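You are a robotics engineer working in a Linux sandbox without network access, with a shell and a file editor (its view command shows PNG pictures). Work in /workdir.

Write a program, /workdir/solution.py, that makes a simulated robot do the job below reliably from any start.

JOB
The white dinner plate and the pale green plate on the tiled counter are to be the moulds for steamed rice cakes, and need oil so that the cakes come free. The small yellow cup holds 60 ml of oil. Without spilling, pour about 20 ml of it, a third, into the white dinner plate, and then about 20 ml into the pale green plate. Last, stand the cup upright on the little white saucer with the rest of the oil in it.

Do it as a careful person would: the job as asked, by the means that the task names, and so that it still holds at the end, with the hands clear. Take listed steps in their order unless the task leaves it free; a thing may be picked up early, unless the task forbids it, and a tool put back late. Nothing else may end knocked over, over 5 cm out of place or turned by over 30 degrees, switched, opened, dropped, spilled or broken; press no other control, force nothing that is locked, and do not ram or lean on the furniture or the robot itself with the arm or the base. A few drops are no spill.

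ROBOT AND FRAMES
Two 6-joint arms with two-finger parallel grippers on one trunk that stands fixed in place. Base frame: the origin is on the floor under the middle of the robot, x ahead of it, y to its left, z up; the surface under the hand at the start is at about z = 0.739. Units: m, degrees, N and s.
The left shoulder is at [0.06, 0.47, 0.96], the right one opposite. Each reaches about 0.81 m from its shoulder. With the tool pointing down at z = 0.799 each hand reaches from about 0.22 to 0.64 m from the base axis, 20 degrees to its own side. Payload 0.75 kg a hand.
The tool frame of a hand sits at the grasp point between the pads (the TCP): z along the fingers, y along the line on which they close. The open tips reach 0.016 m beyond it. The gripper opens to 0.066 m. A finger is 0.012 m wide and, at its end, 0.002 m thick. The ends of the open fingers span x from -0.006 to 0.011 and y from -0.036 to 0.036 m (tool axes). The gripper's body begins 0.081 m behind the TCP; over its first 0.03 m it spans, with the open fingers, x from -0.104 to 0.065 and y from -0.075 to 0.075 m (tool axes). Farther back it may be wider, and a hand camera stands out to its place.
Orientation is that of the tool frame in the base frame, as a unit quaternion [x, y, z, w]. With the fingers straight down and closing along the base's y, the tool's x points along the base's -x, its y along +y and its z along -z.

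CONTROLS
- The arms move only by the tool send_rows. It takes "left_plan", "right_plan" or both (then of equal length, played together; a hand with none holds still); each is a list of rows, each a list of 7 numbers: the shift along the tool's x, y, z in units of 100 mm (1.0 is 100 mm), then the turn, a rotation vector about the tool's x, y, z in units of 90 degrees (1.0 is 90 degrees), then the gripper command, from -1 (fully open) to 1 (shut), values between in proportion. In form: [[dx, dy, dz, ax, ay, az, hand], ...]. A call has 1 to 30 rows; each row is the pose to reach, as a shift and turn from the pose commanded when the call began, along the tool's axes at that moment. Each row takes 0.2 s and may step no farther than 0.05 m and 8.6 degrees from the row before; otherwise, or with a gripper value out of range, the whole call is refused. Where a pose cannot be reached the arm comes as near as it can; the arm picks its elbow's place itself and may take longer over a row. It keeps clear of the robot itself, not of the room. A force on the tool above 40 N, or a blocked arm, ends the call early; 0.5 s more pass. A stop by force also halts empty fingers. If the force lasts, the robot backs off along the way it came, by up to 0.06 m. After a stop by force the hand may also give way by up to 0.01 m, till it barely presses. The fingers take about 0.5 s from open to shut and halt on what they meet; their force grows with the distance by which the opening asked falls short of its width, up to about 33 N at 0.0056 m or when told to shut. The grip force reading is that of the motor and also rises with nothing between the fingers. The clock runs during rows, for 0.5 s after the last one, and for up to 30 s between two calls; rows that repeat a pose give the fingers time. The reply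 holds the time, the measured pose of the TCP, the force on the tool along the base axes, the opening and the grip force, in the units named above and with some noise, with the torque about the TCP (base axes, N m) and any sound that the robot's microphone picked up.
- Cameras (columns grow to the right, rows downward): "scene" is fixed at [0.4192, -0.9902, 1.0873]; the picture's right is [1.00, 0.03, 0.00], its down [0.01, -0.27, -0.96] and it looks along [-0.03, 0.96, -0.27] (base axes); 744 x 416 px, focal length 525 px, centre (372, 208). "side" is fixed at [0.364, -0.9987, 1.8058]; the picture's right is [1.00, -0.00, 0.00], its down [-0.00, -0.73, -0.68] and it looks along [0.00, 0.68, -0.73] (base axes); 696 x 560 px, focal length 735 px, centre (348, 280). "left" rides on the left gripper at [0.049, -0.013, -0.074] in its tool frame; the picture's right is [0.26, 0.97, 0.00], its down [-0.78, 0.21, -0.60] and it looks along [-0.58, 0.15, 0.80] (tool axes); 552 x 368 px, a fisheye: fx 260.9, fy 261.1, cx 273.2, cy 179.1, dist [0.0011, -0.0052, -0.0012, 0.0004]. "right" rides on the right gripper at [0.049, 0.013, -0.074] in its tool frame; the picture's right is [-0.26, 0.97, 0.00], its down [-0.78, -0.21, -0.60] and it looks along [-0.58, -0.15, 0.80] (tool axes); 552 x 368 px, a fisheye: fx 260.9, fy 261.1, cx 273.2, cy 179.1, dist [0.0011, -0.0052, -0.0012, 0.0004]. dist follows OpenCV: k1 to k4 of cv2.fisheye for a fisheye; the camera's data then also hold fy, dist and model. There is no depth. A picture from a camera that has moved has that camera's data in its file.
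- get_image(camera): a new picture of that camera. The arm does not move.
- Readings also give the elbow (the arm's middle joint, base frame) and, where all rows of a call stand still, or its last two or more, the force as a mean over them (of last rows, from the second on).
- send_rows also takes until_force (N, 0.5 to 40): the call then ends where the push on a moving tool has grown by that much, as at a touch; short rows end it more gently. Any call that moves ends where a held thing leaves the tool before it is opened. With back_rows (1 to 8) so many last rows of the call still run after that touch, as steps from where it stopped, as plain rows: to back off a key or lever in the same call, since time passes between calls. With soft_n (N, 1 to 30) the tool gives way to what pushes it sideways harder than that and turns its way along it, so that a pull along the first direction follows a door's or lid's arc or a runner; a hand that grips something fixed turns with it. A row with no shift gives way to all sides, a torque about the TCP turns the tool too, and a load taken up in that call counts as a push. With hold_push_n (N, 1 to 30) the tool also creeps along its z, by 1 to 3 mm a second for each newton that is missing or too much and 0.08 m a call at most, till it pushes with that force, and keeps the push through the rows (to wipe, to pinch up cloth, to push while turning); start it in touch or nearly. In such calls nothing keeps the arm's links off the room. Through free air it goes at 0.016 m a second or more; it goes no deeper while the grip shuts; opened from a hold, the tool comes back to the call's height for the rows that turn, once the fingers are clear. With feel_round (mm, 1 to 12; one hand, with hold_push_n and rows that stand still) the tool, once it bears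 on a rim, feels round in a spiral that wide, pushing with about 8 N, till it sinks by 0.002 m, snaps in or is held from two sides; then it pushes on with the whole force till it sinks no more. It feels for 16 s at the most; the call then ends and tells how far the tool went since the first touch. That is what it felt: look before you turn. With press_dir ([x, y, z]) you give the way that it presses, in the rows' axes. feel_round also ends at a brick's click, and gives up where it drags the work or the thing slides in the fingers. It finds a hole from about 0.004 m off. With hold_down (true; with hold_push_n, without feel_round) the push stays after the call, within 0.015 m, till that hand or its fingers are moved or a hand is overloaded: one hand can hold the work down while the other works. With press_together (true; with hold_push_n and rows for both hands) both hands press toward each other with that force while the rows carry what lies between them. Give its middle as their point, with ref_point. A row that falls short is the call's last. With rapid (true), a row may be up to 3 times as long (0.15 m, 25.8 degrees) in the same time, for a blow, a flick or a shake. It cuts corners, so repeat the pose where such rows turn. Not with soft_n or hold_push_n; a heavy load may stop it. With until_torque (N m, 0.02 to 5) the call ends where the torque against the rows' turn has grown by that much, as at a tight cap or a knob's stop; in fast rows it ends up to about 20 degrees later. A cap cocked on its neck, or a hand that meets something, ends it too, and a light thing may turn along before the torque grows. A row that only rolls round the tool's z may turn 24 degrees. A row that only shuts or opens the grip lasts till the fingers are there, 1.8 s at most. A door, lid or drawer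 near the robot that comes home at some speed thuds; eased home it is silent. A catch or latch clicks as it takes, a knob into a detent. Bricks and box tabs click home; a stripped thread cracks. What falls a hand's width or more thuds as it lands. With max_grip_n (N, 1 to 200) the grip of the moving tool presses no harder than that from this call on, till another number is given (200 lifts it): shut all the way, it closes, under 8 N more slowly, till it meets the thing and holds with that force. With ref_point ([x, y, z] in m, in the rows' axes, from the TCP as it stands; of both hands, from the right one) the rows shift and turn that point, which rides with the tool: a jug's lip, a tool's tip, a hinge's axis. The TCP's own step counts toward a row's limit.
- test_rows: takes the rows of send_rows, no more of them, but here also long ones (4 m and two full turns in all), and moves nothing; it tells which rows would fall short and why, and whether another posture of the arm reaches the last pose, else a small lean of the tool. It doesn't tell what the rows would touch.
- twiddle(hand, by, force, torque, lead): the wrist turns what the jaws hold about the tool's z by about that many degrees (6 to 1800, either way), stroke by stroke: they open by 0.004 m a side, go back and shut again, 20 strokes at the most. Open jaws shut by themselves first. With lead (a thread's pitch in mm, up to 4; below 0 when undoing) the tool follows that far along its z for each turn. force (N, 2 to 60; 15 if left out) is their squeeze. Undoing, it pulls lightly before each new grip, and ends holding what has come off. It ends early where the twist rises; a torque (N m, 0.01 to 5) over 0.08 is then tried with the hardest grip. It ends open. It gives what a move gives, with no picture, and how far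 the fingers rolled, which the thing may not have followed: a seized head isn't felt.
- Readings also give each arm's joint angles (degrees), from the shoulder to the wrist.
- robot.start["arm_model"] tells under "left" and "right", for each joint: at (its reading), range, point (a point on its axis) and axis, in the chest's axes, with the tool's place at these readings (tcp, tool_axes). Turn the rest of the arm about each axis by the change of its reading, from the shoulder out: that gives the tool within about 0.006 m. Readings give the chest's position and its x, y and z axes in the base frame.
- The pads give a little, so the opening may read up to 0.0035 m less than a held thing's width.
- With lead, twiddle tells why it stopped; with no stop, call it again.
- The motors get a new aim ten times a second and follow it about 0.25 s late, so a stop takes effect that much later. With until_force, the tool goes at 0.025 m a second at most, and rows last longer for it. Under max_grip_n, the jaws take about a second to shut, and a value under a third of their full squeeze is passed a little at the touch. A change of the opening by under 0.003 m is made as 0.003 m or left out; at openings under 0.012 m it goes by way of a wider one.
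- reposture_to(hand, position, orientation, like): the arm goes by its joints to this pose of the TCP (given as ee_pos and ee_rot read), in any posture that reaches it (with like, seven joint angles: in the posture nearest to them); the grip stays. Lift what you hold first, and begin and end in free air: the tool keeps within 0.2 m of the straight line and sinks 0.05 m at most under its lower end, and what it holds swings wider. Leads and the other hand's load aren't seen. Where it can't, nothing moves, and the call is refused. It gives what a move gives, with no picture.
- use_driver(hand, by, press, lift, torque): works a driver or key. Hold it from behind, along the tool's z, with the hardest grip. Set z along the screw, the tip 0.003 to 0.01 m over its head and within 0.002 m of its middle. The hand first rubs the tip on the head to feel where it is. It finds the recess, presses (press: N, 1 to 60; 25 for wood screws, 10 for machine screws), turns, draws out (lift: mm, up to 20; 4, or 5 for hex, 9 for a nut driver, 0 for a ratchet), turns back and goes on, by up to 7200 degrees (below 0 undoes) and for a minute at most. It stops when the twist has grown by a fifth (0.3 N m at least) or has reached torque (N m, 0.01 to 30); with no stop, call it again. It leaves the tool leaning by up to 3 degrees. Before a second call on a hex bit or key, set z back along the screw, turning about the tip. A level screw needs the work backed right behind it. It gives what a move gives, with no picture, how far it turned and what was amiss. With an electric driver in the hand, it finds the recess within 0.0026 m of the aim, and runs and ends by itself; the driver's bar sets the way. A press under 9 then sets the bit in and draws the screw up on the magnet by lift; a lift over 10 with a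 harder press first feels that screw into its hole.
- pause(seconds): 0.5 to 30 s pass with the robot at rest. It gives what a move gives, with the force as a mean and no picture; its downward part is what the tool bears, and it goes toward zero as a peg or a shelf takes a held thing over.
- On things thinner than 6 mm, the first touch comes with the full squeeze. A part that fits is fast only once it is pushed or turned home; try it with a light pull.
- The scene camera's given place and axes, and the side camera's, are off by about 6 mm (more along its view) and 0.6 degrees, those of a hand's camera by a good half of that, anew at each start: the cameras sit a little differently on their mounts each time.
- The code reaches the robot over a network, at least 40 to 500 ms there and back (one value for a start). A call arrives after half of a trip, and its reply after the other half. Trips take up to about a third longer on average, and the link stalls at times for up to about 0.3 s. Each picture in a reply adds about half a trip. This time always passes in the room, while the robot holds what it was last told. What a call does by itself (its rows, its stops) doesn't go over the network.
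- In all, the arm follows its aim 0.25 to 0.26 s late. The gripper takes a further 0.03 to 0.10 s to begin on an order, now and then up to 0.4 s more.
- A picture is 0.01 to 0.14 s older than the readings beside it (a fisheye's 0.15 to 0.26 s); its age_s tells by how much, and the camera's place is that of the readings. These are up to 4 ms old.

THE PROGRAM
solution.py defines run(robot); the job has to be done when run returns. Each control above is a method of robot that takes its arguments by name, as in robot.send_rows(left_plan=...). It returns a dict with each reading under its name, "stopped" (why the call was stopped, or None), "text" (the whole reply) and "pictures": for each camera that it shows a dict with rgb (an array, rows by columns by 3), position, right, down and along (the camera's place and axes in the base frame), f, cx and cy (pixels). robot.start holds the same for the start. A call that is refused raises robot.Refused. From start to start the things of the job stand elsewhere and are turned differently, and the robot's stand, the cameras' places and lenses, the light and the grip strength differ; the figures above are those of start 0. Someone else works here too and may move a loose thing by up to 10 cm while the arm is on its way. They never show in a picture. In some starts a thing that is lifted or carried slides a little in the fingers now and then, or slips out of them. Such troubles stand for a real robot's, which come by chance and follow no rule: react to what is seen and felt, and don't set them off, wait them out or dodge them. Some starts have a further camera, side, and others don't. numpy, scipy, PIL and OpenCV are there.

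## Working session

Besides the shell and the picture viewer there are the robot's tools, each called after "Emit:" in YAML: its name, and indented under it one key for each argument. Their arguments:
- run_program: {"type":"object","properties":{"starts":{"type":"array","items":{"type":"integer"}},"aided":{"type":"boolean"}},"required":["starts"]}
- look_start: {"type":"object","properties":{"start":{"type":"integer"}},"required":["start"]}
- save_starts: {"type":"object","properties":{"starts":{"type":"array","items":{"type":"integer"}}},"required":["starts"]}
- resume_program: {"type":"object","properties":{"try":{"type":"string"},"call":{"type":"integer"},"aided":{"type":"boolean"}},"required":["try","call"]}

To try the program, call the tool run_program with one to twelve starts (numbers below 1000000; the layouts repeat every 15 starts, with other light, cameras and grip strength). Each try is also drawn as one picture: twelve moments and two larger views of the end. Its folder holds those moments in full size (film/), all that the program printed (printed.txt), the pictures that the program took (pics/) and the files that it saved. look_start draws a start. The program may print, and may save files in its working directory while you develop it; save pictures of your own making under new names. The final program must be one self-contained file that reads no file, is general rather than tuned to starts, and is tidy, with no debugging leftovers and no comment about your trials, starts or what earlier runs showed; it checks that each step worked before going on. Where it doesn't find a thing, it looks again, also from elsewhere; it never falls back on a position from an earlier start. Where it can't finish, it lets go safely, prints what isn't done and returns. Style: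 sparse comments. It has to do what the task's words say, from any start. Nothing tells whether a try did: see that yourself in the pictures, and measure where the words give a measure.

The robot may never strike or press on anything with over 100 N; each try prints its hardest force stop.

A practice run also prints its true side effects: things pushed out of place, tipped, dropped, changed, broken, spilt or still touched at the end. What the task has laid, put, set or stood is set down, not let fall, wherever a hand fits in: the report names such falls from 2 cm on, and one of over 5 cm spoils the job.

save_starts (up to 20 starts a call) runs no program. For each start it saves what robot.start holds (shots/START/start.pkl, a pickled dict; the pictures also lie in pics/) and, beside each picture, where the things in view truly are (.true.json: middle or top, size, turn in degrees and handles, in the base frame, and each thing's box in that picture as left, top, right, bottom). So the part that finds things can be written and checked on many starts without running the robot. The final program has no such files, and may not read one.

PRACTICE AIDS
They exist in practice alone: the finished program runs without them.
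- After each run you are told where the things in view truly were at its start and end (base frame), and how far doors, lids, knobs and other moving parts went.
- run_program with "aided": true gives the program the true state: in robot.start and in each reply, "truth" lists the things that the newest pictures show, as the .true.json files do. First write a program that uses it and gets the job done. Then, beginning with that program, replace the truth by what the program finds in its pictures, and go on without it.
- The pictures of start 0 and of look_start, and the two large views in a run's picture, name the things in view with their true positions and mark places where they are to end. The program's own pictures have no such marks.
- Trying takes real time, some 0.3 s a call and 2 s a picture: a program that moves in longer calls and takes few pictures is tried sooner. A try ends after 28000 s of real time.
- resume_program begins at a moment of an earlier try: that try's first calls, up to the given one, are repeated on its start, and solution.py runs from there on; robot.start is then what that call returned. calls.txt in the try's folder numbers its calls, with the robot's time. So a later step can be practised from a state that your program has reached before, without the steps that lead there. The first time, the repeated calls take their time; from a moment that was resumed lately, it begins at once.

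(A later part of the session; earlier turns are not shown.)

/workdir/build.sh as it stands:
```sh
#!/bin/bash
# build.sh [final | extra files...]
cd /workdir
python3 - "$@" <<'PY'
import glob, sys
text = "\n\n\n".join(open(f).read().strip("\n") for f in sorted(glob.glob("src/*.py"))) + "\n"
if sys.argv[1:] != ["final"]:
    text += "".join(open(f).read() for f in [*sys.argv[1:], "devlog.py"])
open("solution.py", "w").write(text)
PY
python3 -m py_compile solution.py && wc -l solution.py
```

Emit:
run_program:
  starts: [60,61,62,63,64,65,66,67,68,69,72,74]

```text
start 60: the program ran to its end; ended at 227 s after 99 calls; force stops 0; side effects: none; picture: runs/019_start60/film.png
truly, at the start (base frame, m): small cup middle [0.337, -0.14, 0.767], turned 101.0 degrees; dinner plate middle [0.422, -0.357, 0.749], turned 127.0 degrees; cake plate middle [0.422, 0.204, 0.75], turned -81.0 degrees; dipping saucer middle [0.608, -0.127, 0.75], turned -36.0 degrees; hand towel middle [0.762, -0.281, 1.187], its own corners [[0.739, -0.235, 1.139], [0.756, -0.346, 1.051], [0.766, -0.278, 1.367], [0.781, -0.236, 1.13]], 19% lying open; steel dipper middle [0.752, -0.188, 1.262], turned 0.0 degrees; kitchen tap spout middle [0.686, -0.66, 0.976], turned to 0.0 degrees (shut -45.0, open 25.0); round serving tray middle [0.77, -0.577, 0.99], turned -90.0 degrees; dish rag middle [0.692, -0.372, 0.763], its own corners [[0.717, -0.283, 0.742], [0.711, -0.419, 0.742], [0.731, -0.432, 0.844], [0.581, -0.3, 0.743]], 43% lying open
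truly, at the end (base frame, m): small cup middle [0.62, -0.121, 0.777], turned 30.0 degrees; dinner plate middle [0.422, -0.357, 0.749], turned 127.0 degrees; cake plate middle [0.422, 0.204, 0.75], turned -81.0 degrees; dipping saucer middle [0.609, -0.127, 0.75], turned -36.0 degrees; rice bowl middle [0.562, 0.425, 0.765], turned -60.0 degrees; bag of garlic middle [0.689, 0.272, 1.16], turned -90.0 degrees; infrared hob dial middle [0.41, 0.649, 0.769], turned to 0.0 degrees (shut 0.0, open 180.0); glass pot lid middle [0.695, 0.478, 0.843], turned -90.0 degrees; dish rag middle [0.692, -0.372, 0.763], its own corners [[0.717, -0.283, 0.742], [0.711, -0.419, 0.742], [0.731, -0.432, 0.844], [0.581, -0.3, 0.743]], 43% lying open; small steel pot middle [0.695, 0.478, 0.78], turned -55.0 degrees; plastic colander middle [0.666, 0.17, 0.774], turned -90.0 degrees; hand towel middle [0.762, -0.281, 1.187], its own corners [[0.739, -0.235, 1.139], [0.756, -0.346, 1.051], [0.766, -0.278, 1.367], [0.781, -0.236, 1.13]], 19% lying open; kitchen tap spout middle [0.686, -0.66, 0.976], turned to 0.0 degrees (shut -45.0, open 25.0); steel dipper middle [0.752, -0.188, 1.262], turned 0.0 degrees
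truly, parts that move: kitchen tap spout turns from -45 (shut) to 25 (open) degrees: 0 at the start, 0 to 0 on the way, 0 at the end; infrared hob dial turns from 0 (shut) to 180 (open) degrees: 0 at the start, 0 to 0 on the way, 0 at the end; kitchen tap lever turns from 0 (shut) to 50 (open) degrees: 0 at the start, 0 to 0 on the way, 0 at the end

start 61: the program ran to its end; ended at 353 s after 170 calls; force stops 0; side effects: spilled 5 ml or g; something was spilt; picture: runs/019_start61/film.png
truly, at the start (base frame, m): small cup middle [0.367, -0.011, 0.767], turned 139.0 degrees; dinner plate middle [0.442, -0.218, 0.749], turned 14.0 degrees; cake plate middle [0.423, 0.245, 0.75], turned -64.0 degrees; dipping saucer middle [0.507, 0.002, 0.75], turned -48.0 degrees; dish rag middle [0.692, -0.272, 0.763], its own corners [[0.717, -0.183, 0.742], [0.711, -0.319, 0.742], [0.731, -0.332, 0.844], [0.581, -0.2, 0.743]], 43% lying open; steel dipper middle [0.752, -0.088, 1.262], turned 0.0 degrees; plastic colander middle [0.666, 0.27, 0.774], turned -90.0 degrees; hand towel middle [0.762, -0.181, 1.187], its own corners [[0.739, -0.135, 1.139], [0.756, -0.246, 1.051], [0.766, -0.178, 1.367], [0.782, -0.136, 1.13]], 19% lying open; bag of garlic middle [0.689, 0.372, 1.16], turned -90.0 degrees
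truly, at the end (base frame, m): small cup middle [0.514, -0.011, 0.776], turned -63.0 degrees; dinner plate middle [0.442, -0.218, 0.749], turned 14.0 degrees; cake plate middle [0.423, 0.245, 0.75], turned -64.0 degrees; dipping saucer middle [0.511, -0.003, 0.75], turned -49.0 degrees; bag of garlic middle [0.689, 0.372, 1.16], turned -90.0 degrees; rice bowl middle [0.562, 0.525, 0.765], turned -60.0 degrees; kitchen tap spout middle [0.686, -0.56, 0.976], turned to 0.0 degrees (shut -45.0, open 25.0); plastic colander middle [0.666, 0.27, 0.774], turned -90.0 degrees; seasoning tub middle [0.62, 0.495, 1.331], turned -90.0 degrees; round serving tray middle [0.77, -0.477, 0.99], turned -90.0 degrees; kitchen tap lever middle [0.679, -0.527, 0.788], turned to 0.0 degrees (shut 0.0, open 50.0); dish rag middle [0.692, -0.272, 0.763], its own corners [[0.717, -0.183, 0.742], [0.711, -0.319, 0.742], [0.731, -0.332, 0.844], [0.581, -0.2, 0.743]], 43% lying open; glass pot lid middle [0.695, 0.578, 0.843], turned -90.0 degrees; hand towel middle [0.766, 0.185, 1.158], its own corners [[0.751, 0.249, 1.059], [0.764, 0.117, 1.107], [0.775, 0.128, 1.069], [0.785, 0.245, 1.107]], 17% lying open; tub lid middle [0.62, 0.495, 1.371], turned -90.0 degrees
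truly, parts that move: kitchen tap spout turns from -45 (shut) to 25 (open) degrees: 0 at the start, 0 to 0 on the way, 0 at the end; kitchen tap lever turns from 0 (shut) to 50 (open) degrees: 0 at the start, 0 to 0 on the way, 0 at the end

start 62: the program ran to its end; ended at 315 s after 177 calls; force stops 0; side effects: dipping saucer was pushed out of place; picture: runs/019_start62/film.png
truly, at the start (base frame, m): small cup middle [0.353, 0.077, 0.767], turned 161.0 degrees; dinner plate middle [0.409, -0.139, 0.749], turned -173.0 degrees; cake plate middle [0.393, 0.28, 0.75], turned -117.0 degrees; dipping saucer middle [0.613, 0.052, 0.75], turned 10.0 degrees
truly, at the end (base frame, m): small cup middle [0.68, 0.07, 0.777], turned -25.0 degrees; dinner plate middle [0.409, -0.139, 0.749], turned -173.0 degrees; cake plate middle [0.393, 0.28, 0.75], turned -117.0 degrees; dipping saucer middle [0.67, 0.076, 0.75], turned 45.0 degrees; bag of garlic middle [0.689, 0.422, 1.16], turned -90.0 degrees; kitchen tap spout middle [0.686, -0.51, 0.976], turned to 0.0 degrees (shut -45.0, open 25.0); plastic colander middle [0.666, 0.32, 0.774], turned -90.0 degrees; rice bowl middle [0.562, 0.575, 0.765], turned -60.0 degrees; kitchen tap lever middle [0.679, -0.477, 0.788], turned to 0.0 degrees (shut 0.0, open 50.0); round serving tray middle [0.77, -0.427, 0.99], turned -90.0 degrees; hand towel middle [0.766, 0.235, 1.158], its own corners [[0.751, 0.3, 1.059], [0.764, 0.168, 1.107], [0.775, 0.178, 1.069], [0.785, 0.296, 1.107]], 17% lying open; dish rag middle [0.692, -0.221, 0.763], its own corners [[0.717, -0.133, 0.742], [0.711, -0.269, 0.742], [0.732, -0.281, 0.844], [0.581, -0.15, 0.743]], 43% lying open; glass pot lid middle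 [0.695, 0.628, 0.843], turned -90.0 degrees
truly, parts that move: kitchen tap spout turns from -45 (shut) to 25 (open) degrees: 0 at the start, 0 to 0 on the way, 0 at the end; kitchen tap lever turns from 0 (shut) to 50 (open) degrees: 0 at the start, 0 to 0 on the way, 0 at the end

start 63: the program ran to its end; ended at 251 s after 127 calls; force stops 0; side effects: spilled 6 ml or g; something was spilt; picture: runs/019_start63/film.png
truly, at the start (base frame, m): small cup middle [0.398, 0.016, 0.767], turned -11.0 degrees; dinner plate middle [0.448, -0.342, 0.749], turned 66.0 degrees; cake plate middle [0.451, 0.213, 0.75], turned 9.0 degrees; dipping saucer middle [0.621, -0.14, 0.75], turned -78.0 degrees; bag of garlic middle [0.689, 0.272, 1.16], turned -90.0 degrees; plastic colander middle [0.666, 0.17, 0.774], turned -90.0 degrees; steel dipper middle [0.752, -0.188, 1.262], turned 0.0 degrees
truly, at the end (base frame, m): small cup middle [0.631, -0.133, 0.777], turned 37.0 degrees; dinner plate middle [0.448, -0.342, 0.749], turned 66.0 degrees; cake plate middle [0.451, 0.213, 0.75], turned 9.0 degrees; dipping saucer middle [0.623, -0.138, 0.75], turned -79.0 degrees; rice bowl middle [0.562, 0.425, 0.765], turned -60.0 degrees; bag of garlic middle [0.689, 0.272, 1.16], turned -90.0 degrees; infrared hob dial middle [0.41, 0.649, 0.769], turned to 0.0 degrees (shut 0.0, open 180.0); seasoning tub middle [0.62, 0.395, 1.331], turned -90.0 degrees; glass pot lid middle [0.695, 0.478, 0.843], turned -90.0 degrees; dish rag middle [0.692, -0.371, 0.763], its own corners [[0.717, -0.283, 0.742], [0.711, -0.419, 0.742], [0.732, -0.431, 0.844], [0.581, -0.3, 0.743]], 43% lying open; small steel pot middle [0.695, 0.478, 0.78],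 turned -55.0 degrees; plastic colander middle [0.666, 0.17, 0.774], turned -90.0 degrees; kitchen tap spout middle [0.686, -0.66, 0.976], turned to 0.0 degrees (shut -45.0, open 25.0); hand towel middle [0.762, -0.281, 1.187], its own corners [[0.739, -0.235, 1.139], [0.756, -0.346, 1.051], [0.766, -0.278, 1.367], [0.782, -0.236, 1.13]], 19% lying open; steel dipper middle [0.752, -0.188, 1.262], turned 0.0 degrees
truly, parts that move: kitchen tap spout turns from -45 (shut) to 25 (open) degrees: 0 at the start, 0 to 0 on the way, 0 at the end; infrared hob dial turns from 0 (shut) to 180 (open) degrees: 0 at the start, 0 to 0 on the way, 0 at the end; kitchen tap lever turns from 0 (shut) to 50 (open) degrees: 0 at the start, 0 to 0 on the way, 0 at the end

start 64: the program ran to its end; ended at 229 s after 120 calls; force stops 0; side effects: none; picture: runs/019_start64/film.png
truly, at the start (base frame, m): small cup middle [0.368, 0.082, 0.767], turned 162.0 degrees; dinner plate middle [0.408, -0.206, 0.749], turned -171.0 degrees; cake plate middle [0.418, 0.266, 0.75], turned 27.0 degrees; dipping saucer middle [0.515, 0.011, 0.75], turned 16.0 degrees; bag of garlic middle [0.689, 0.372, 1.16], turned -90.0 degrees; plastic colander middle [0.666, 0.27, 0.774], turned -90.0 degrees; hand towel middle [0.766, 0.185, 1.158], its own corners [[0.751, 0.25, 1.059], [0.764, 0.118, 1.107], [0.775, 0.128, 1.069], [0.785, 0.246, 1.107]], 17% lying open; rice bowl middle [0.562, 0.525, 0.765], turned -60.0 degrees; steel dipper middle [0.752, -0.088, 1.262], turned 0.0 degrees
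truly, at the end (base frame, m): small cup middle [0.526, 0.001, 0.776], turned -39.0 degrees; dinner plate middle [0.408, -0.206, 0.749], turned -171.0 degrees; cake plate middle [0.418, 0.266, 0.75], turned 27.0 degrees; dipping saucer middle [0.519, 0.007, 0.75], turned 15.0 degrees; bag of garlic middle [0.689, 0.372, 1.16], turned -90.0 degrees; rice bowl middle [0.562, 0.525, 0.765], turned -60.0 degrees; kitchen tap spout middle [0.686, -0.56, 0.976], turned to 0.0 degrees (shut -45.0, open 25.0); plastic colander middle [0.666, 0.27, 0.774], turned -90.0 degrees; round serving tray middle [0.77, -0.477, 0.99], turned -90.0 degrees; kitchen tap lever middle [0.679, -0.527, 0.788], turned to 0.0 degrees (shut 0.0, open 50.0); dish rag middle [0.692, -0.271, 0.763], its own corners [[0.717, -0.183, 0.742], [0.711, -0.319, 0.742], [0.732, -0.331, 0.844], [0.581, -0.2, 0.743]], 43% lying open; glass pot lid middle [0.695, 0.578, 0.843], turned -90.0 degrees; hand towel middle [0.766, 0.185, 1.158], its own corners [[0.751, 0.25, 1.059], [0.764, 0.118, 1.107], [0.775, 0.128, 1.069], [0.785, 0.246, 1.107]], 17% lying open
truly, parts that move: kitchen tap spout turns from -45 (shut) to 25 (open) degrees: 0 at the start, 0 to 0 on the way, 0 at the end; kitchen tap lever turns from 0 (shut) to 50 (open) degrees: 0 at the start, 0 to 0 on the way, 0 at the end

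start 65: the program ran to its end; ended at 202 s after 104 calls; force stops 0; side effects: none; picture: runs/019_start65/film.png
truly, at the start (base frame, m): small cup middle [0.365, 0.067, 0.767], turned 130.0 degrees; dinner plate middle [0.399, -0.181, 0.749], turned -173.0 degrees; cake plate middle [0.403, 0.278, 0.75], turned -52.0 degrees; dipping saucer middle [0.522, 0.066, 0.75], turned -73.0 degrees
truly, at the end (base frame, m): small cup middle [0.517, 0.069, 0.776], turned 145.0 degrees; dinner plate middle [0.399, -0.181, 0.749], turned -173.0 degrees; cake plate middle [0.403, 0.278, 0.75], turned -52.0 degrees; dipping saucer middle [0.524, 0.064, 0.75], turned -73.0 degrees; bag of garlic middle [0.689, 0.422, 1.16], turned -90.0 degrees; kitchen tap spout middle [0.686, -0.51, 0.976], turned to 0.0 degrees (shut -45.0, open 25.0); plastic colander middle [0.666, 0.32, 0.774], turned -90.0 degrees; rice bowl middle [0.562, 0.575, 0.765], turned -60.0 degrees; kitchen tap lever middle [0.679, -0.477, 0.788], turned to 0.0 degrees (shut 0.0, open 50.0); round serving tray middle [0.77, -0.427, 0.99], turned -90.0 degrees; seasoning tub middle [0.62, 0.545, 1.331], turned -90.0 degrees; hand towel middle [0.766, 0.235, 1.158], its own corners [[0.751, 0.299, 1.059], [0.764, 0.167, 1.107], [0.775, 0.178, 1.069], [0.785, 0.295, 1.107]], 17% lying open; dish rag middle [0.692, -0.222, 0.763], its own corners [[0.717, -0.133, 0.742], [0.711, -0.269, 0.742], [0.732, -0.282, 0.844], [0.581, -0.15, 0.743]], 43% lying open
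truly, parts that move: kitchen tap spout turns from -45 (shut) to 25 (open) degrees: 0 at the start, 0 to 0 on the way, 0 at the end; kitchen tap lever turns from 0 (shut) to 50 (open) degrees: 0 at the start, 0 to 0 on the way, 0 at the end

start 66: the program ran to its end; ended at 271 s after 130 calls; force stops 0; side effects: none; picture: runs/019_start66/film.png
truly, at the start (base frame, m): small cup middle [0.534, 0.099, 0.767], turned 161.0 degrees; dinner plate middle [0.488, -0.203, 0.749], turned 131.0 degrees; cake plate middle [0.41, 0.287, 0.75], turned 84.0 degrees; dipping saucer middle [0.666, 0.119, 0.75], turned 168.0 degrees; bag of garlic middle [0.739, 0.422, 1.16], turned -90.0 degrees
truly, at the end (base frame, m): small cup middle [0.661, 0.124, 0.776], turned 135.0 degrees; dinner plate middle [0.488, -0.203, 0.749], turned 131.0 degrees; cake plate middle [0.41, 0.287, 0.75], turned 84.0 degrees; dipping saucer middle [0.668, 0.119, 0.75], turned 171.0 degrees; bag of garlic middle [0.739, 0.422, 1.16], turned -90.0 degrees; kitchen tap spout middle [0.736, -0.51, 0.976], turned to 0.0 degrees (shut -45.0, open 25.0); rice bowl middle [0.612, 0.575, 0.765], turned -60.0 degrees; plastic colander middle [0.716, 0.32, 0.774], turned -90.0 degrees; kitchen tap lever middle [0.729, -0.477, 0.788], turned to 0.0 degrees (shut 0.0, open 50.0); round serving tray middle [0.82, -0.427, 0.99], turned -90.0 degrees
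truly, parts that move: kitchen tap spout turns from -45 (shut) to 25 (open) degrees: 0 at the start, 0 to 0 on the way, 0 at the end; kitchen tap lever turns from 0 (shut) to 50 (open) degrees: 0 at the start, 0 to 0 on the way, 0 at the end

start 67: the program ran to its end; ended at 303 s after 137 calls; force stops 0; side effects: spilled 7 ml or g; something was spilt; picture: runs/019_start67/film.png
truly, at the start (base frame, m): small cup middle [0.418, -0.025, 0.767], turned 64.0 degrees; dinner plate middle [0.436, -0.226, 0.749], turned 153.0 degrees; cake plate middle [0.435, 0.277, 0.75], turned -160.0 degrees; dipping saucer middle [0.538, 0.0, 0.75], turned -36.0 degrees; plastic colander middle [0.666, 0.27, 0.774], turned -90.0 degrees; bag of garlic middle [0.689, 0.372, 1.16], turned -90.0 degrees; dish rag middle [0.692, -0.272, 0.763], its own corners [[0.717, -0.183, 0.742], [0.711, -0.319, 0.742], [0.731, -0.332, 0.844], [0.581, -0.2, 0.743]], 43% lying open; steel dipper middle [0.752, -0.088, 1.262], turned 0.0 degrees; hand towel middle [0.766, 0.185, 1.158], its own corners [[0.751, 0.249, 1.059], [0.764, 0.117, 1.107], [0.775, 0.128, 1.069], [0.785, 0.245, 1.107]], 17% lying open; hand towel middle [0.762, -0.181, 1.187], its own corners [[0.739, -0.135, 1.139], [0.756, -0.246, 1.051], [0.766, -0.178, 1.367], [0.782, -0.136, 1.13]], 19% lying open
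truly, at the end (base frame, m): small cup middle [0.547, 0.009, 0.776], turned 44.0 degrees; dinner plate middle [0.436, -0.226, 0.749], turned 153.0 degrees; cake plate middle [0.435, 0.277, 0.75], turned -160.0 degrees; dipping saucer middle [0.541, 0.002, 0.75], turned -38.0 degrees; bag of garlic middle [0.689, 0.372, 1.16], turned -90.0 degrees; rice bowl middle [0.562, 0.525, 0.765], turned -60.0 degrees; kitchen tap spout middle [0.686, -0.56, 0.976], turned to 0.0 degrees (shut -45.0, open 25.0); plastic colander middle [0.666, 0.27, 0.774], turned -90.0 degrees; seasoning tub middle [0.62, 0.495, 1.331], turned -90.0 degrees; kitchen tap lever middle [0.679, -0.527, 0.788], turned to 0.0 degrees (shut 0.0, open 50.0); round serving tray middle [0.77, -0.477, 0.99], turned -90.0 degrees; dish rag middle [0.692, -0.272, 0.763], its own corners [[0.717, -0.183, 0.742], [0.711, -0.319, 0.742], [0.731, -0.332, 0.844], [0.581, -0.2, 0.743]], 43% lying open; glass pot lid middle [0.695, 0.578, 0.843], turned -90.0 degrees; hand towel middle [0.766, 0.185, 1.158], its own corners [[0.751, 0.249, 1.059], [0.764, 0.117, 1.107], [0.775, 0.128, 1.069], [0.785, 0.245, 1.107]], 17% lying open
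truly, parts that move: kitchen tap lever turns from 0 (shut) to 50 (open) degrees: 0 at the start, 0 to 0 on the way, 0 at the end; kitchen tap spout turns from -45 (shut) to 25 (open) degrees: 0 at the start, 0 to 0 on the way, 0 at the end

start 68: the program ran to its end; ended at 201 s after 102 calls; force stops 0; side effects: none; picture: runs/019_start68/film.png
truly, at the start (base frame, m): small cup middle [0.409, -0.042, 0.767], turned 118.0 degrees; dinner plate middle [0.423, -0.271, 0.749], turned 59.0 degrees; cake plate middle [0.367, 0.127, 0.75], turned 82.0 degrees; dipping saucer middle [0.58, -0.016, 0.75], turned -153.0 degrees; plastic colander middle [0.666, 0.27, 0.774], turned -90.0 degrees; steel dipper middle [0.752, -0.088, 1.262], turned 0.0 degrees
truly, at the end (base frame, m): small cup middle [0.59, -0.005, 0.776], turned 39.0 degrees; dinner plate middle [0.423, -0.271, 0.749], turned 59.0 degrees; cake plate middle [0.367, 0.127, 0.75], turned 82.0 degrees; dipping saucer middle [0.584, -0.011, 0.75], turned -153.0 degrees; bag of garlic middle [0.689, 0.372, 1.16], turned -90.0 degrees; rice bowl middle [0.562, 0.525, 0.765], turned -60.0 degrees; kitchen tap spout middle [0.686, -0.56, 0.976], turned to 0.0 degrees (shut -45.0, open 25.0); plastic colander middle [0.666, 0.27, 0.774], turned -90.0 degrees; round serving tray middle [0.77, -0.477, 0.99], turned -90.0 degrees; kitchen tap lever middle [0.679, -0.527, 0.788], turned to 0.0 degrees (shut 0.0, open 50.0); dish rag middle [0.692, -0.272, 0.763], its own corners [[0.717, -0.183, 0.742], [0.711, -0.319, 0.742], [0.731, -0.332, 0.844], [0.581, -0.2, 0.743]], 43% lying open; glass pot lid middle [0.695, 0.578, 0.843], turned -90.0 degrees; hand towel middle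 [0.766, 0.185, 1.158], its own corners [[0.751, 0.249, 1.059], [0.764, 0.117, 1.107], [0.775, 0.128, 1.069], [0.785, 0.245, 1.107]], 17% lying open
truly, parts that move: kitchen tap spout turns from -45 (shut) to 25 (open) degrees: 0 at the start, 0 to 0 on the way, 0 at the end; kitchen tap lever turns from 0 (shut) to 50 (open) degrees: 0 at the start, 0 to 0 on the way, 0 at the end

start 69: the program ran to its end; ended at 207 s after 103 calls; force stops 0; side effects: none; picture: runs/019_start69/film.png
truly, at the start (base frame, m): small cup middle [0.399, 0.073, 0.767], turned 34.0 degrees; dinner plate middle [0.44, -0.159, 0.749], turned 37.0 degrees; cake plate middle [0.368, 0.36, 0.75], turned -82.0 degrees; dipping saucer middle [0.588, 0.137, 0.75], turned 83.0 degrees; bag of garlic middle [0.689, 0.422, 1.16], turned -90.0 degrees; plastic colander middle [0.666, 0.32, 0.774], turned -90.0 degrees; rice bowl middle [0.562, 0.575, 0.765], turned -60.0 degrees; hand towel middle [0.766, 0.235, 1.158], its own corners [[0.751, 0.299, 1.059], [0.764, 0.167, 1.107], [0.775, 0.178, 1.069], [0.785, 0.295, 1.107]], 17% lying open; glass pot lid middle [0.695, 0.628, 0.843], turned -90.0 degrees; small steel pot middle [0.695, 0.628, 0.78], turned -55.0 degrees; steel dipper middle [0.752, -0.038, 1.262], turned 0.0 degrees; dish rag middle [0.692, -0.222, 0.763], its own corners [[0.717, -0.133, 0.742], [0.711, -0.269, 0.742], [0.732, -0.282, 0.844], [0.581, -0.15, 0.743]], 43% lying open
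truly, at the end (base frame, m): small cup middle [0.581, 0.141, 0.777], turned 150.0 degrees; dinner plate middle [0.44, -0.159, 0.749], turned 37.0 degrees; cake plate middle [0.368, 0.36, 0.75], turned -82.0 degrees; dipping saucer middle [0.589, 0.136, 0.75], turned 83.0 degrees; bag of garlic middle [0.689, 0.422, 1.16], turned -90.0 degrees; kitchen tap spout middle [0.686, -0.51, 0.976], turned to 0.0 degrees (shut -45.0, open 25.0); plastic colander middle [0.666, 0.32, 0.774], turned -90.0 degrees; rice bowl middle [0.562, 0.575, 0.765], turned -60.0 degrees; kitchen tap lever middle [0.679, -0.477, 0.788], turned to 0.0 degrees (shut 0.0, open 50.0); round serving tray middle [0.77, -0.427, 0.99], turned -90.0 degrees; hand towel middle [0.766, 0.235, 1.158], its own corners [[0.751, 0.299, 1.059], [0.764, 0.167, 1.107], [0.775, 0.178, 1.069], [0.785, 0.295, 1.107]], 17% lying open; dish rag middle [0.692, -0.222, 0.763], its own corners [[0.717, -0.133, 0.742], [0.711, -0.269, 0.742], [0.732, -0.282, 0.844], [0.581, -0.15, 0.743]], 43% lying open
truly, parts that move: kitchen tap spout turns from -45 (shut) to 25 (open) degrees: 0 at the start, 0 to 0 on the way, 0 at the end; kitchen tap lever turns from 0 (shut) to 50 (open) degrees: 0 at the start, 0 to 0 on the way, 0 at the end; infrared hob dial turns from 0 (shut) to 180 (open) degrees: 0 at the start, 0 to 0 on the way, 0 at the end

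start 72: the program ran to its end; ended at 208 s after 107 calls; force stops 0; side effects: none; picture: runs/019_start72/film.png
truly, at the start (base frame, m): small cup middle [0.4, 0.028, 0.767], turned -143.0 degrees; dinner plate middle [0.416, -0.242, 0.749], turned 159.0 degrees; cake plate middle [0.381, 0.209, 0.75], turned -4.0 degrees; dipping saucer middle [0.573, -0.042, 0.75], turned -2.0 degrees; bag of garlic middle [0.689, 0.372, 1.16], turned -90.0 degrees; steel dipper middle [0.752, -0.088, 1.262], turned 0.0 degrees
truly, at the end (base frame, m): small cup middle [0.582, -0.035, 0.775], turned 39.0 degrees; dinner plate middle [0.416, -0.242, 0.749], turned 159.0 degrees; cake plate middle [0.381, 0.209, 0.75], turned -4.0 degrees; dipping saucer middle [0.575, -0.04, 0.75], turned -3.0 degrees; bag of garlic middle [0.689, 0.372, 1.16], turned -90.0 degrees; rice bowl middle [0.562, 0.525, 0.765], turned -60.0 degrees; kitchen tap spout middle [0.686, -0.56, 0.976], turned to 0.0 degrees (shut -45.0, open 25.0); plastic colander middle [0.666, 0.27, 0.774], turned -90.0 degrees; kitchen tap lever middle [0.679, -0.527, 0.788], turned to 0.0 degrees (shut 0.0, open 50.0); dish rag middle [0.692, -0.272, 0.763], its own corners [[0.717, -0.183, 0.742], [0.711, -0.319, 0.742], [0.731, -0.332, 0.844], [0.581, -0.2, 0.743]], 43% lying open; round serving tray middle [0.77, -0.477, 0.99], turned -90.0 degrees; glass pot lid middle [0.695, 0.578, 0.843], turned -90.0 degrees
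truly, parts that move: kitchen tap spout turns from -45 (shut) to 25 (open) degrees: 0 at the start, 0 to 0 on the way, 0 at the end; kitchen tap lever turns from 0 (shut) to 50 (open) degrees: 0 at the start, 0 to 0 on the way, 0 at the end

start 74: the program ran to its end; ended at 294 s after 132 calls; force stops 0; side effects: none; picture: runs/019_start74/film.png
truly, at the start (base frame, m): small cup middle [0.438, 0.083, 0.767], turned 70.0 degrees; dinner plate middle [0.445, -0.232, 0.749], turned 31.0 degrees; cake plate middle [0.422, 0.25, 0.75], turned 92.0 degrees; dipping saucer middle [0.54, 0.054, 0.75], turned 8.0 degrees; bag of garlic middle [0.689, 0.372, 1.16], turned -90.0 degrees; plastic colander middle [0.666, 0.27, 0.774], turned -90.0 degrees; hand towel middle [0.766, 0.185, 1.158], its own corners [[0.751, 0.25, 1.059], [0.764, 0.118, 1.107], [0.775, 0.128, 1.069], [0.785, 0.246, 1.107]], 17% lying open; steel dipper middle [0.752, -0.088, 1.262], turned 0.0 degrees
truly, at the end (base frame, m): small cup middle [0.552, 0.044, 0.775], turned -38.0 degrees; dinner plate middle [0.445, -0.232, 0.749], turned 31.0 degrees; cake plate middle [0.422, 0.25, 0.75], turned 92.0 degrees; dipping saucer middle [0.545, 0.05, 0.75], turned 7.0 degrees; bag of garlic middle [0.689, 0.372, 1.16], turned -90.0 degrees; rice bowl middle [0.562, 0.525, 0.765], turned -60.0 degrees; kitchen tap spout middle [0.686, -0.56, 0.976], turned to 0.0 degrees (shut -45.0, open 25.0); plastic colander middle [0.666, 0.27, 0.774], turned -90.0 degrees; round serving tray middle [0.77, -0.477, 0.99], turned -90.0 degrees; kitchen tap lever middle [0.679, -0.527, 0.788], turned to 0.0 degrees (shut 0.0, open 50.0); dish rag middle [0.692, -0.271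, 0.763], its own corners [[0.717, -0.183, 0.742], [0.711, -0.319, 0.742], [0.732, -0.331, 0.844], [0.581, -0.2, 0.743]], 43% lying open; glass pot lid middle [0.695, 0.578, 0.843], turned -90.0 degrees; hand towel middle [0.766, 0.185, 1.158], its own corners [[0.751, 0.25, 1.059], [0.764, 0.118, 1.107], [0.775, 0.128, 1.069], [0.785, 0.246, 1.107]], 17% lying open
truly, parts that move: kitchen tap spout turns from -45 (shut) to 25 (open) degrees: 0 at the start, 0 to 0 on the way, 0 at the end; kitchen tap lever turns from 0 (shut) to 50 (open) degrees: 0 at the start, 0 to 0 on the way, 0 at the end
```

```bash
cd /workdir && python3 gauge_run.py 019; cat runs/019_*/printed.txt | head; for s in 61 62 63 67; do echo "== $s"; awk '{printf "%s:%s%s ", $1, $2, ($4=="get_image"?"P":($4=="pause"?"w":""))}' runs/019_start$s/calls.txt | cut -c1-900; echo; done; ls runs/019_start61/film
```

```text
start60 r59 r58 r59 r59 r59 r40 r40 r40 l40 l40 l40 l40 l40 l21 l21 l22
start61 r59 r56 r59 r54 r53 r53 r53 r53 r37 r37 r38 r34 r35 r35 l36 l35 l35 l35 l35 l17 l17 l18 l16 l17 l15 -
start62 l59 l59 l58 r59 r59 r59 r59 r59 r41 r41 r42 r39 r39 r39 l39 l39 l39 l39 l39 l39 l20 l20 l21
start63 r60 r59 r53 r53 r51 r52 r53 r54 r35 r35 r34 l36 l36 l36 l36 l36 l18 l18 l19 l17 l18 l18
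start64 l59 l59 l58 r59 r59 r59 r59 r58 r39 r39 r39 l39 l39 l39 l40 l39 l21 l21 l21
start65 r59 r58 r58 r58 r58 r39 r39 r39 l41 l41 l41 l41 l41 l40 l24 l23 l24 l19 l19 l21 - - -
start66 l59 l59 l60 r59 r58 r59 r59 r59 r39 r39 r39 l39 l39 l40 l40 l39 l21 l21 l22 l19 l19 l19
start67 r59 r52 r52 r52 r52 r52 r36 r36 r37 r33 r33 r33 l34 l34 l34 l34 l34 l19 l19 l20 l18 l17 l19 l16 l17 l17
start68 r59 r59 r59 r59 r59 r40 r40 r40 l41 l41 l40 l40 l40 l41 l21 l21 l22
start69 r59 r59 r58 r60 r60 r57 r40 r40 r42 l42 l43 l43 l43 l42 l23 l24 l25 - - -
start72 r59 r59 r58 r59 r59 r59 r39 r39 r40 l40 l40 l40 l40 l40 l23 l23 l23 l20 l20 l20
start74 l60 l60 l58 r59 r59 r59 r59 r59 r40 r40 r40 l40 l40 l40 l40 l40 l22 l22 l22 l19 l19 l21 - - -
== 61
1:5.5 2:9.1 3:9.4P 4:10.5P 5:16.0 6:16.3P 7:18.2 8:18.4P 9:20.9 10:21.2P 11:24.2 12:25.6 13:28.3 14:28.5P 15:30.5 16:32.6 17:34.4 18:36.0 19:38.0 20:40.0 21:42.4 22:43.7 23:45.6 24:47.2 25:49.3 26:50.8 27:51.1P 28:53.1 29:53.4P 30:56.0 31:56.3P 32:59.3 33:60.7 34:63.7 35:65.5 36:67.7 37:70.3 38:70.7P 39:73.8 40:74.1P 41:76.1 42:76.5P 43:79.1 44:79.5P 45:83.0 46:84.5 47:86.7 48:86.9P 49:87.6P 50:88.4P 51:93.2 52:97.7 53:98.0P 54:100.0 55:105.2 56:109.0w 57:112.3 58:121.1w 59:121.4P 60:122.2P 61:124.0 62:124.3P 63:126.0 64:130.2 65:134.0w 66:137.3 67:146.1w 68:146.4P 69:147.2P 70:147.9P 71:152.7 72:153.0P 73:156.2 74:158.0 75:159.8 76:161.7 77:164.0 78:165.2 79:166.6 80:168.2 81:170.4 82:174.8 83:178.4 84:178.7P 85:180.6 86:180.9P 87:183.4 88:183.7P 89:186.6 90:188.0 91:190.3 92:190.6P 93:191.2P 94:192.0P 95:196.3 96:196.6P 97:198.3 98:203.9 99:207.7w 100:211.5 101:220.3w 102:220.6P 103:22

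== 62
1:5.3 2:8.5 3:8.5P 4:9.3P 5:12.8 6:12.9P 7:14.5 8:14.5P 9:16.7 10:16.8P 11:19.5 12:20.6 13:22.6 14:22.7P 15:23.2P 16:27.9 17:27.9P 18:30.7 19:32.4 20:34.0 21:35.5 22:37.3 23:39.3 24:40.2 25:41.9 26:43.3 27:45.3 28:50.0 29:53.4 30:53.4P 31:55.1 32:55.1P 33:57.3 34:58.3 35:58.4P 36:61.0 37:62.2 38:64.2 39:64.2P 40:64.6P 41:65.0P 42:68.8 43:68.9P 44:70.3 45:75.3 46:78.9w 47:81.7 48:90.2w 49:90.3P 50:90.7P 51:92.7 52:92.8P 53:94.2 54:98.0 55:101.6w 56:104.4 57:112.9w 58:113.0P 59:113.4P 60:113.9P 61:117.4 62:117.4P 63:120.3 64:121.9 65:123.3 66:125.0 67:127.0 68:128.2 69:129.4 70:130.8 71:132.8 72:136.1 73:141.3 74:141.4P 75:142.9 76:143.0P 77:145.1 78:146.1 79:147.1 80:147.1P 81:150.2 82:151.4 83:154.0 84:155.6 85:157.5 86:160.8 87:160.8P 88:164.3 89:164.4P 90:165.9 91:166.0P 92:168.2 93:169.1 94:170.1 95:171.3 96:171.4P 97:173.9 98:175.1 99:177.1 100:177.2P 101:177.5P 102:177.8P 103:182.8 

== 63
1:5.3 2:8.9 3:9.1P 4:10.1P 5:15.2 6:15.3P 7:17.1 8:17.3P 9:19.7 10:20.8 11:21.0P 12:23.8 13:25.1 14:27.8 15:27.9P 16:29.7 17:31.6 18:33.1 19:35.0 20:36.1 21:37.4 22:39.1 23:41.2 24:42.6 25:42.8P 26:44.6 27:44.8P 28:47.2 29:48.5 30:49.7 31:49.9P 32:52.5 33:53.8 34:55.9 35:57.4 36:57.6P 37:58.1P 38:58.8P 39:64.4 40:64.6P 41:66.3 42:71.4 43:75.1w 44:78.2 45:86.9w 46:87.1P 47:87.8P 48:88.5P 49:94.5 50:94.7P 51:97.7 52:99.5 53:101.0 54:102.7 55:104.8 56:105.9 57:107.2 58:108.7 59:110.8 60:115.1 61:119.2 62:119.4P 63:121.2 64:121.4P 65:123.7 66:123.9P 67:126.8 68:128.1 69:130.2 70:130.4P 71:131.0P 72:131.5P 73:135.7 74:135.9P 75:137.4 76:143.0 77:146.7w 78:150.4 79:159.1w 80:159.3P 81:159.9P 82:162.1 83:162.3P 84:163.8 85:168.7 86:172.4w 87:176.1 88:184.8w 89:185.1P 90:185.6P 91:186.2P 92:190.6 93:190.8P 94:193.8 95:195.5 96:197.2 97:199.2 98:201.3 99:202.4 100:203.7 101:205.2 102:207.3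 103:21

== 67
1:5.7 2:9.0 3:9.2P 4:10.4P 5:17.1 6:17.4P 7:19.2 8:19.4P 9:21.8 10:22.0P 11:24.7 12:26.0 13:28.6 14:30.4 15:32.5 16:36.2 17:36.4P 18:42.7 19:43.0P 20:44.9 21:45.1P 22:47.5 23:48.7 24:48.9P 25:51.8 26:53.1 27:55.2 28:55.5P 29:56.0P 30:56.8P 31:60.9 32:61.3P 33:62.9 34:68.1 35:71.8w 36:75.0 37:83.8w 38:84.0P 39:84.7P 40:86.8 41:87.0P 42:88.7 43:93.1 44:96.8w 45:100.0 46:108.7w 47:108.9P 48:109.6P 49:110.4P 50:115.3 51:115.5P 52:118.7 53:120.4 54:122.2 55:123.9 56:125.9 57:127.1 58:128.4 59:130.0 60:132.2 61:136.8 62:140.2 63:140.4P 64:142.2 65:142.4P 66:144.8 67:145.0P 68:148.4 69:149.7 70:151.8 71:152.1P 72:152.7P 73:153.3P 74:157.9 75:158.2P 76:159.8 77:165.3 78:169.0w 79:172.8 80:181.5w 81:181.8P 82:182.4P 83:184.2 84:184.4P 85:185.9 86:191.2 87:194.9w 88:198.8 89:207.6w 90:207.8P 91:208.5P 92:210.2 93:210.5P 94:212.1 95:217.0 96:220.7w 97:224.5 98:233.2w 99:233.5P 100:234.2P 101:234.9P

00_0s.png
01_16s.png
02_40s.png
03_56s.png
04_83s.png
05_105s.png
06_137s.png
07_165s.png
08_208s.png
09_247s.png
10_314s.png
11_353s.png
```

View /workdir/runs/019_start62/film.png

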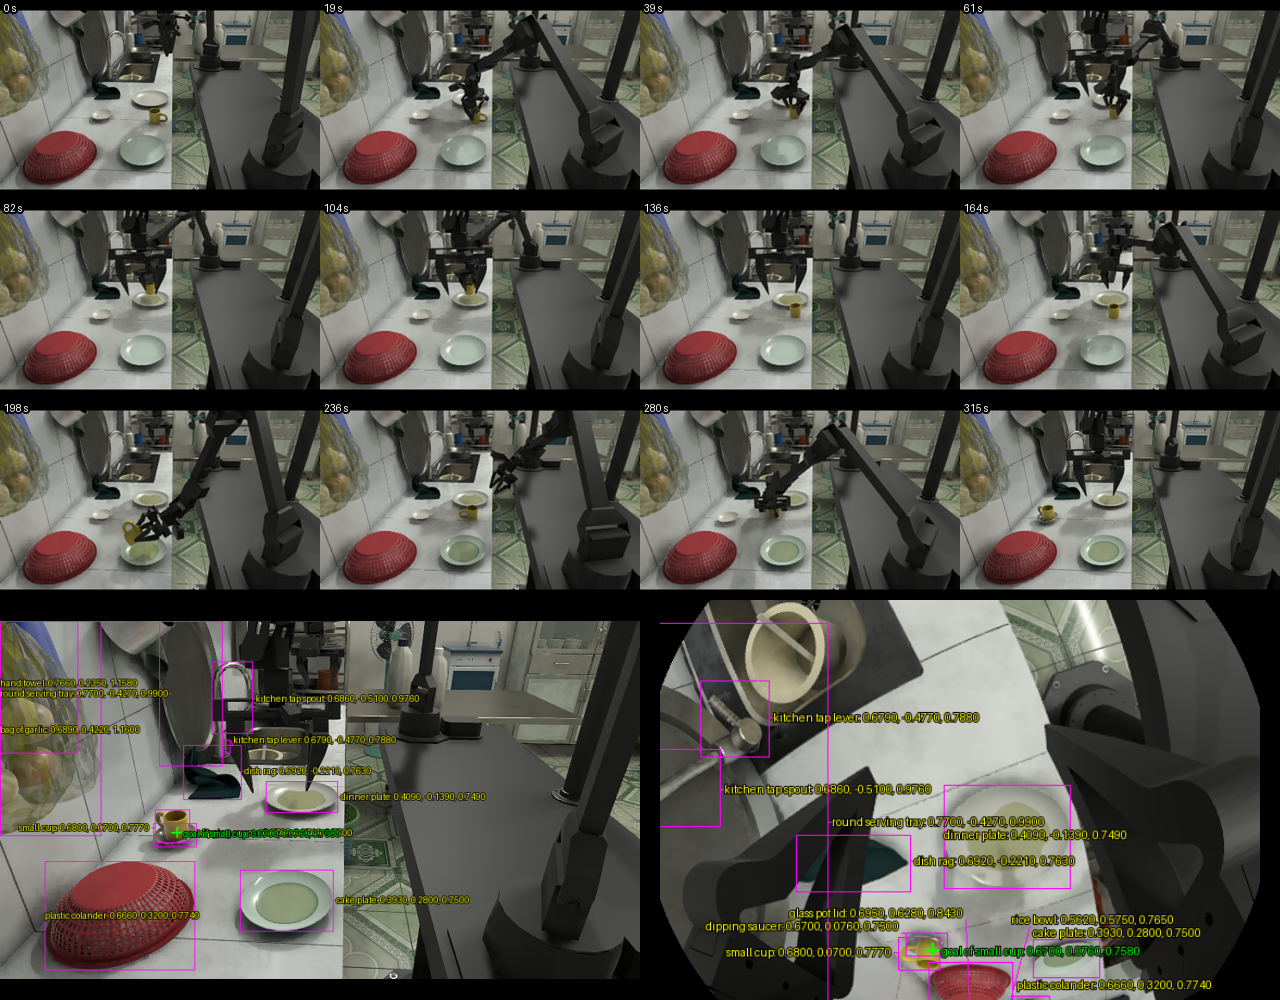

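```bash
cd /workdir && ./build.sh && sed -n 1,200p t41.py | head -40; cat exp_slip.py | head -60
```

```text
1423 solution.py
import sys,re,glob
for d in sorted(glob.glob(sys.argv[1])):
    L=open(d+'/trace.txt').read().split('\n'); out=[]
    for i,l in enumerate(L):
        if 'PLAN grasp' in l: plan=re.search(r'(left|right) lean (-?\d+) facing (-?\d+) handle (\S+)',l).groups()
        if 'CLOSE ON' in l:
            pre=post=None; n=0; mode=None; w=None
            for m in L[i+1:i+40]:
                if ' pic ' in m: mode=m.split()[5]
                if 'EXC' in m: post='EXC '+m[20:70]; break
                if ' move ' in m: w=m.split()[-1]
                if 'in hand' in m:
                    h=re.sub(r"[\[\]'(),]|\.0\b",'',m.split('in hand')[1].split('guess')[0]).strip()
                    if mode=='close_on': pre=h; n+=1
                    else: post=h; break
            off=(int(plan[3])-int(plan[2])+180)%360-180 if plan[3]!='False' else None
            print(d[5:],l.split()[0],plan[0][0],'lean',plan[1],'off',off,'n',n,'| pre',pre,'| post',post,'| w',w)
import numpy as np
from scipy.spatial.transform import Rotation
def run(robot):
    R = Rotation.from_quat(robot.start['left_ee_rot']).as_matrix()
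    def cup(r):
        t=[x for x in r.get('truth',[]) if x['name']=='small cup']; return t and (t[0]['centre'],t[0].get('tilt'),t[0]['yaw'])
    def go(d, n, grip, **k):
        rows=[[*(R.T@np.array(d)*10*(0.5-0.5*np.cos(np.pi*(i+1)/n))),0,0,0,grip] for i in range(n)]
        r=robot.send_rows(left_plan=np.array(rows).tolist(),**k)
        print(r['t'],r['left_ee_pos'],r['left_grip_width'],r['left_grasp_force'],r['stopped'] and r['stopped'][:60],cup(r)); return r
    go([0,0,-0.0005],4,-1)
    robot.get_image(camera='left')
    go([0,0,0],3,1,max_grip_n=3); go([0,0,0],3,1,max_grip_n=30)
    robot.get_image(camera='left')
    r=go([0.006,-0.005,0.068],8,1)
    robot.get_image(camera='left')
    for k in range(4):
        if r['left_grip_width']<0.04: break
        r=go([-0.03,-0.03,-0.003],5,1)
        robot.get_image(camera='left')
```

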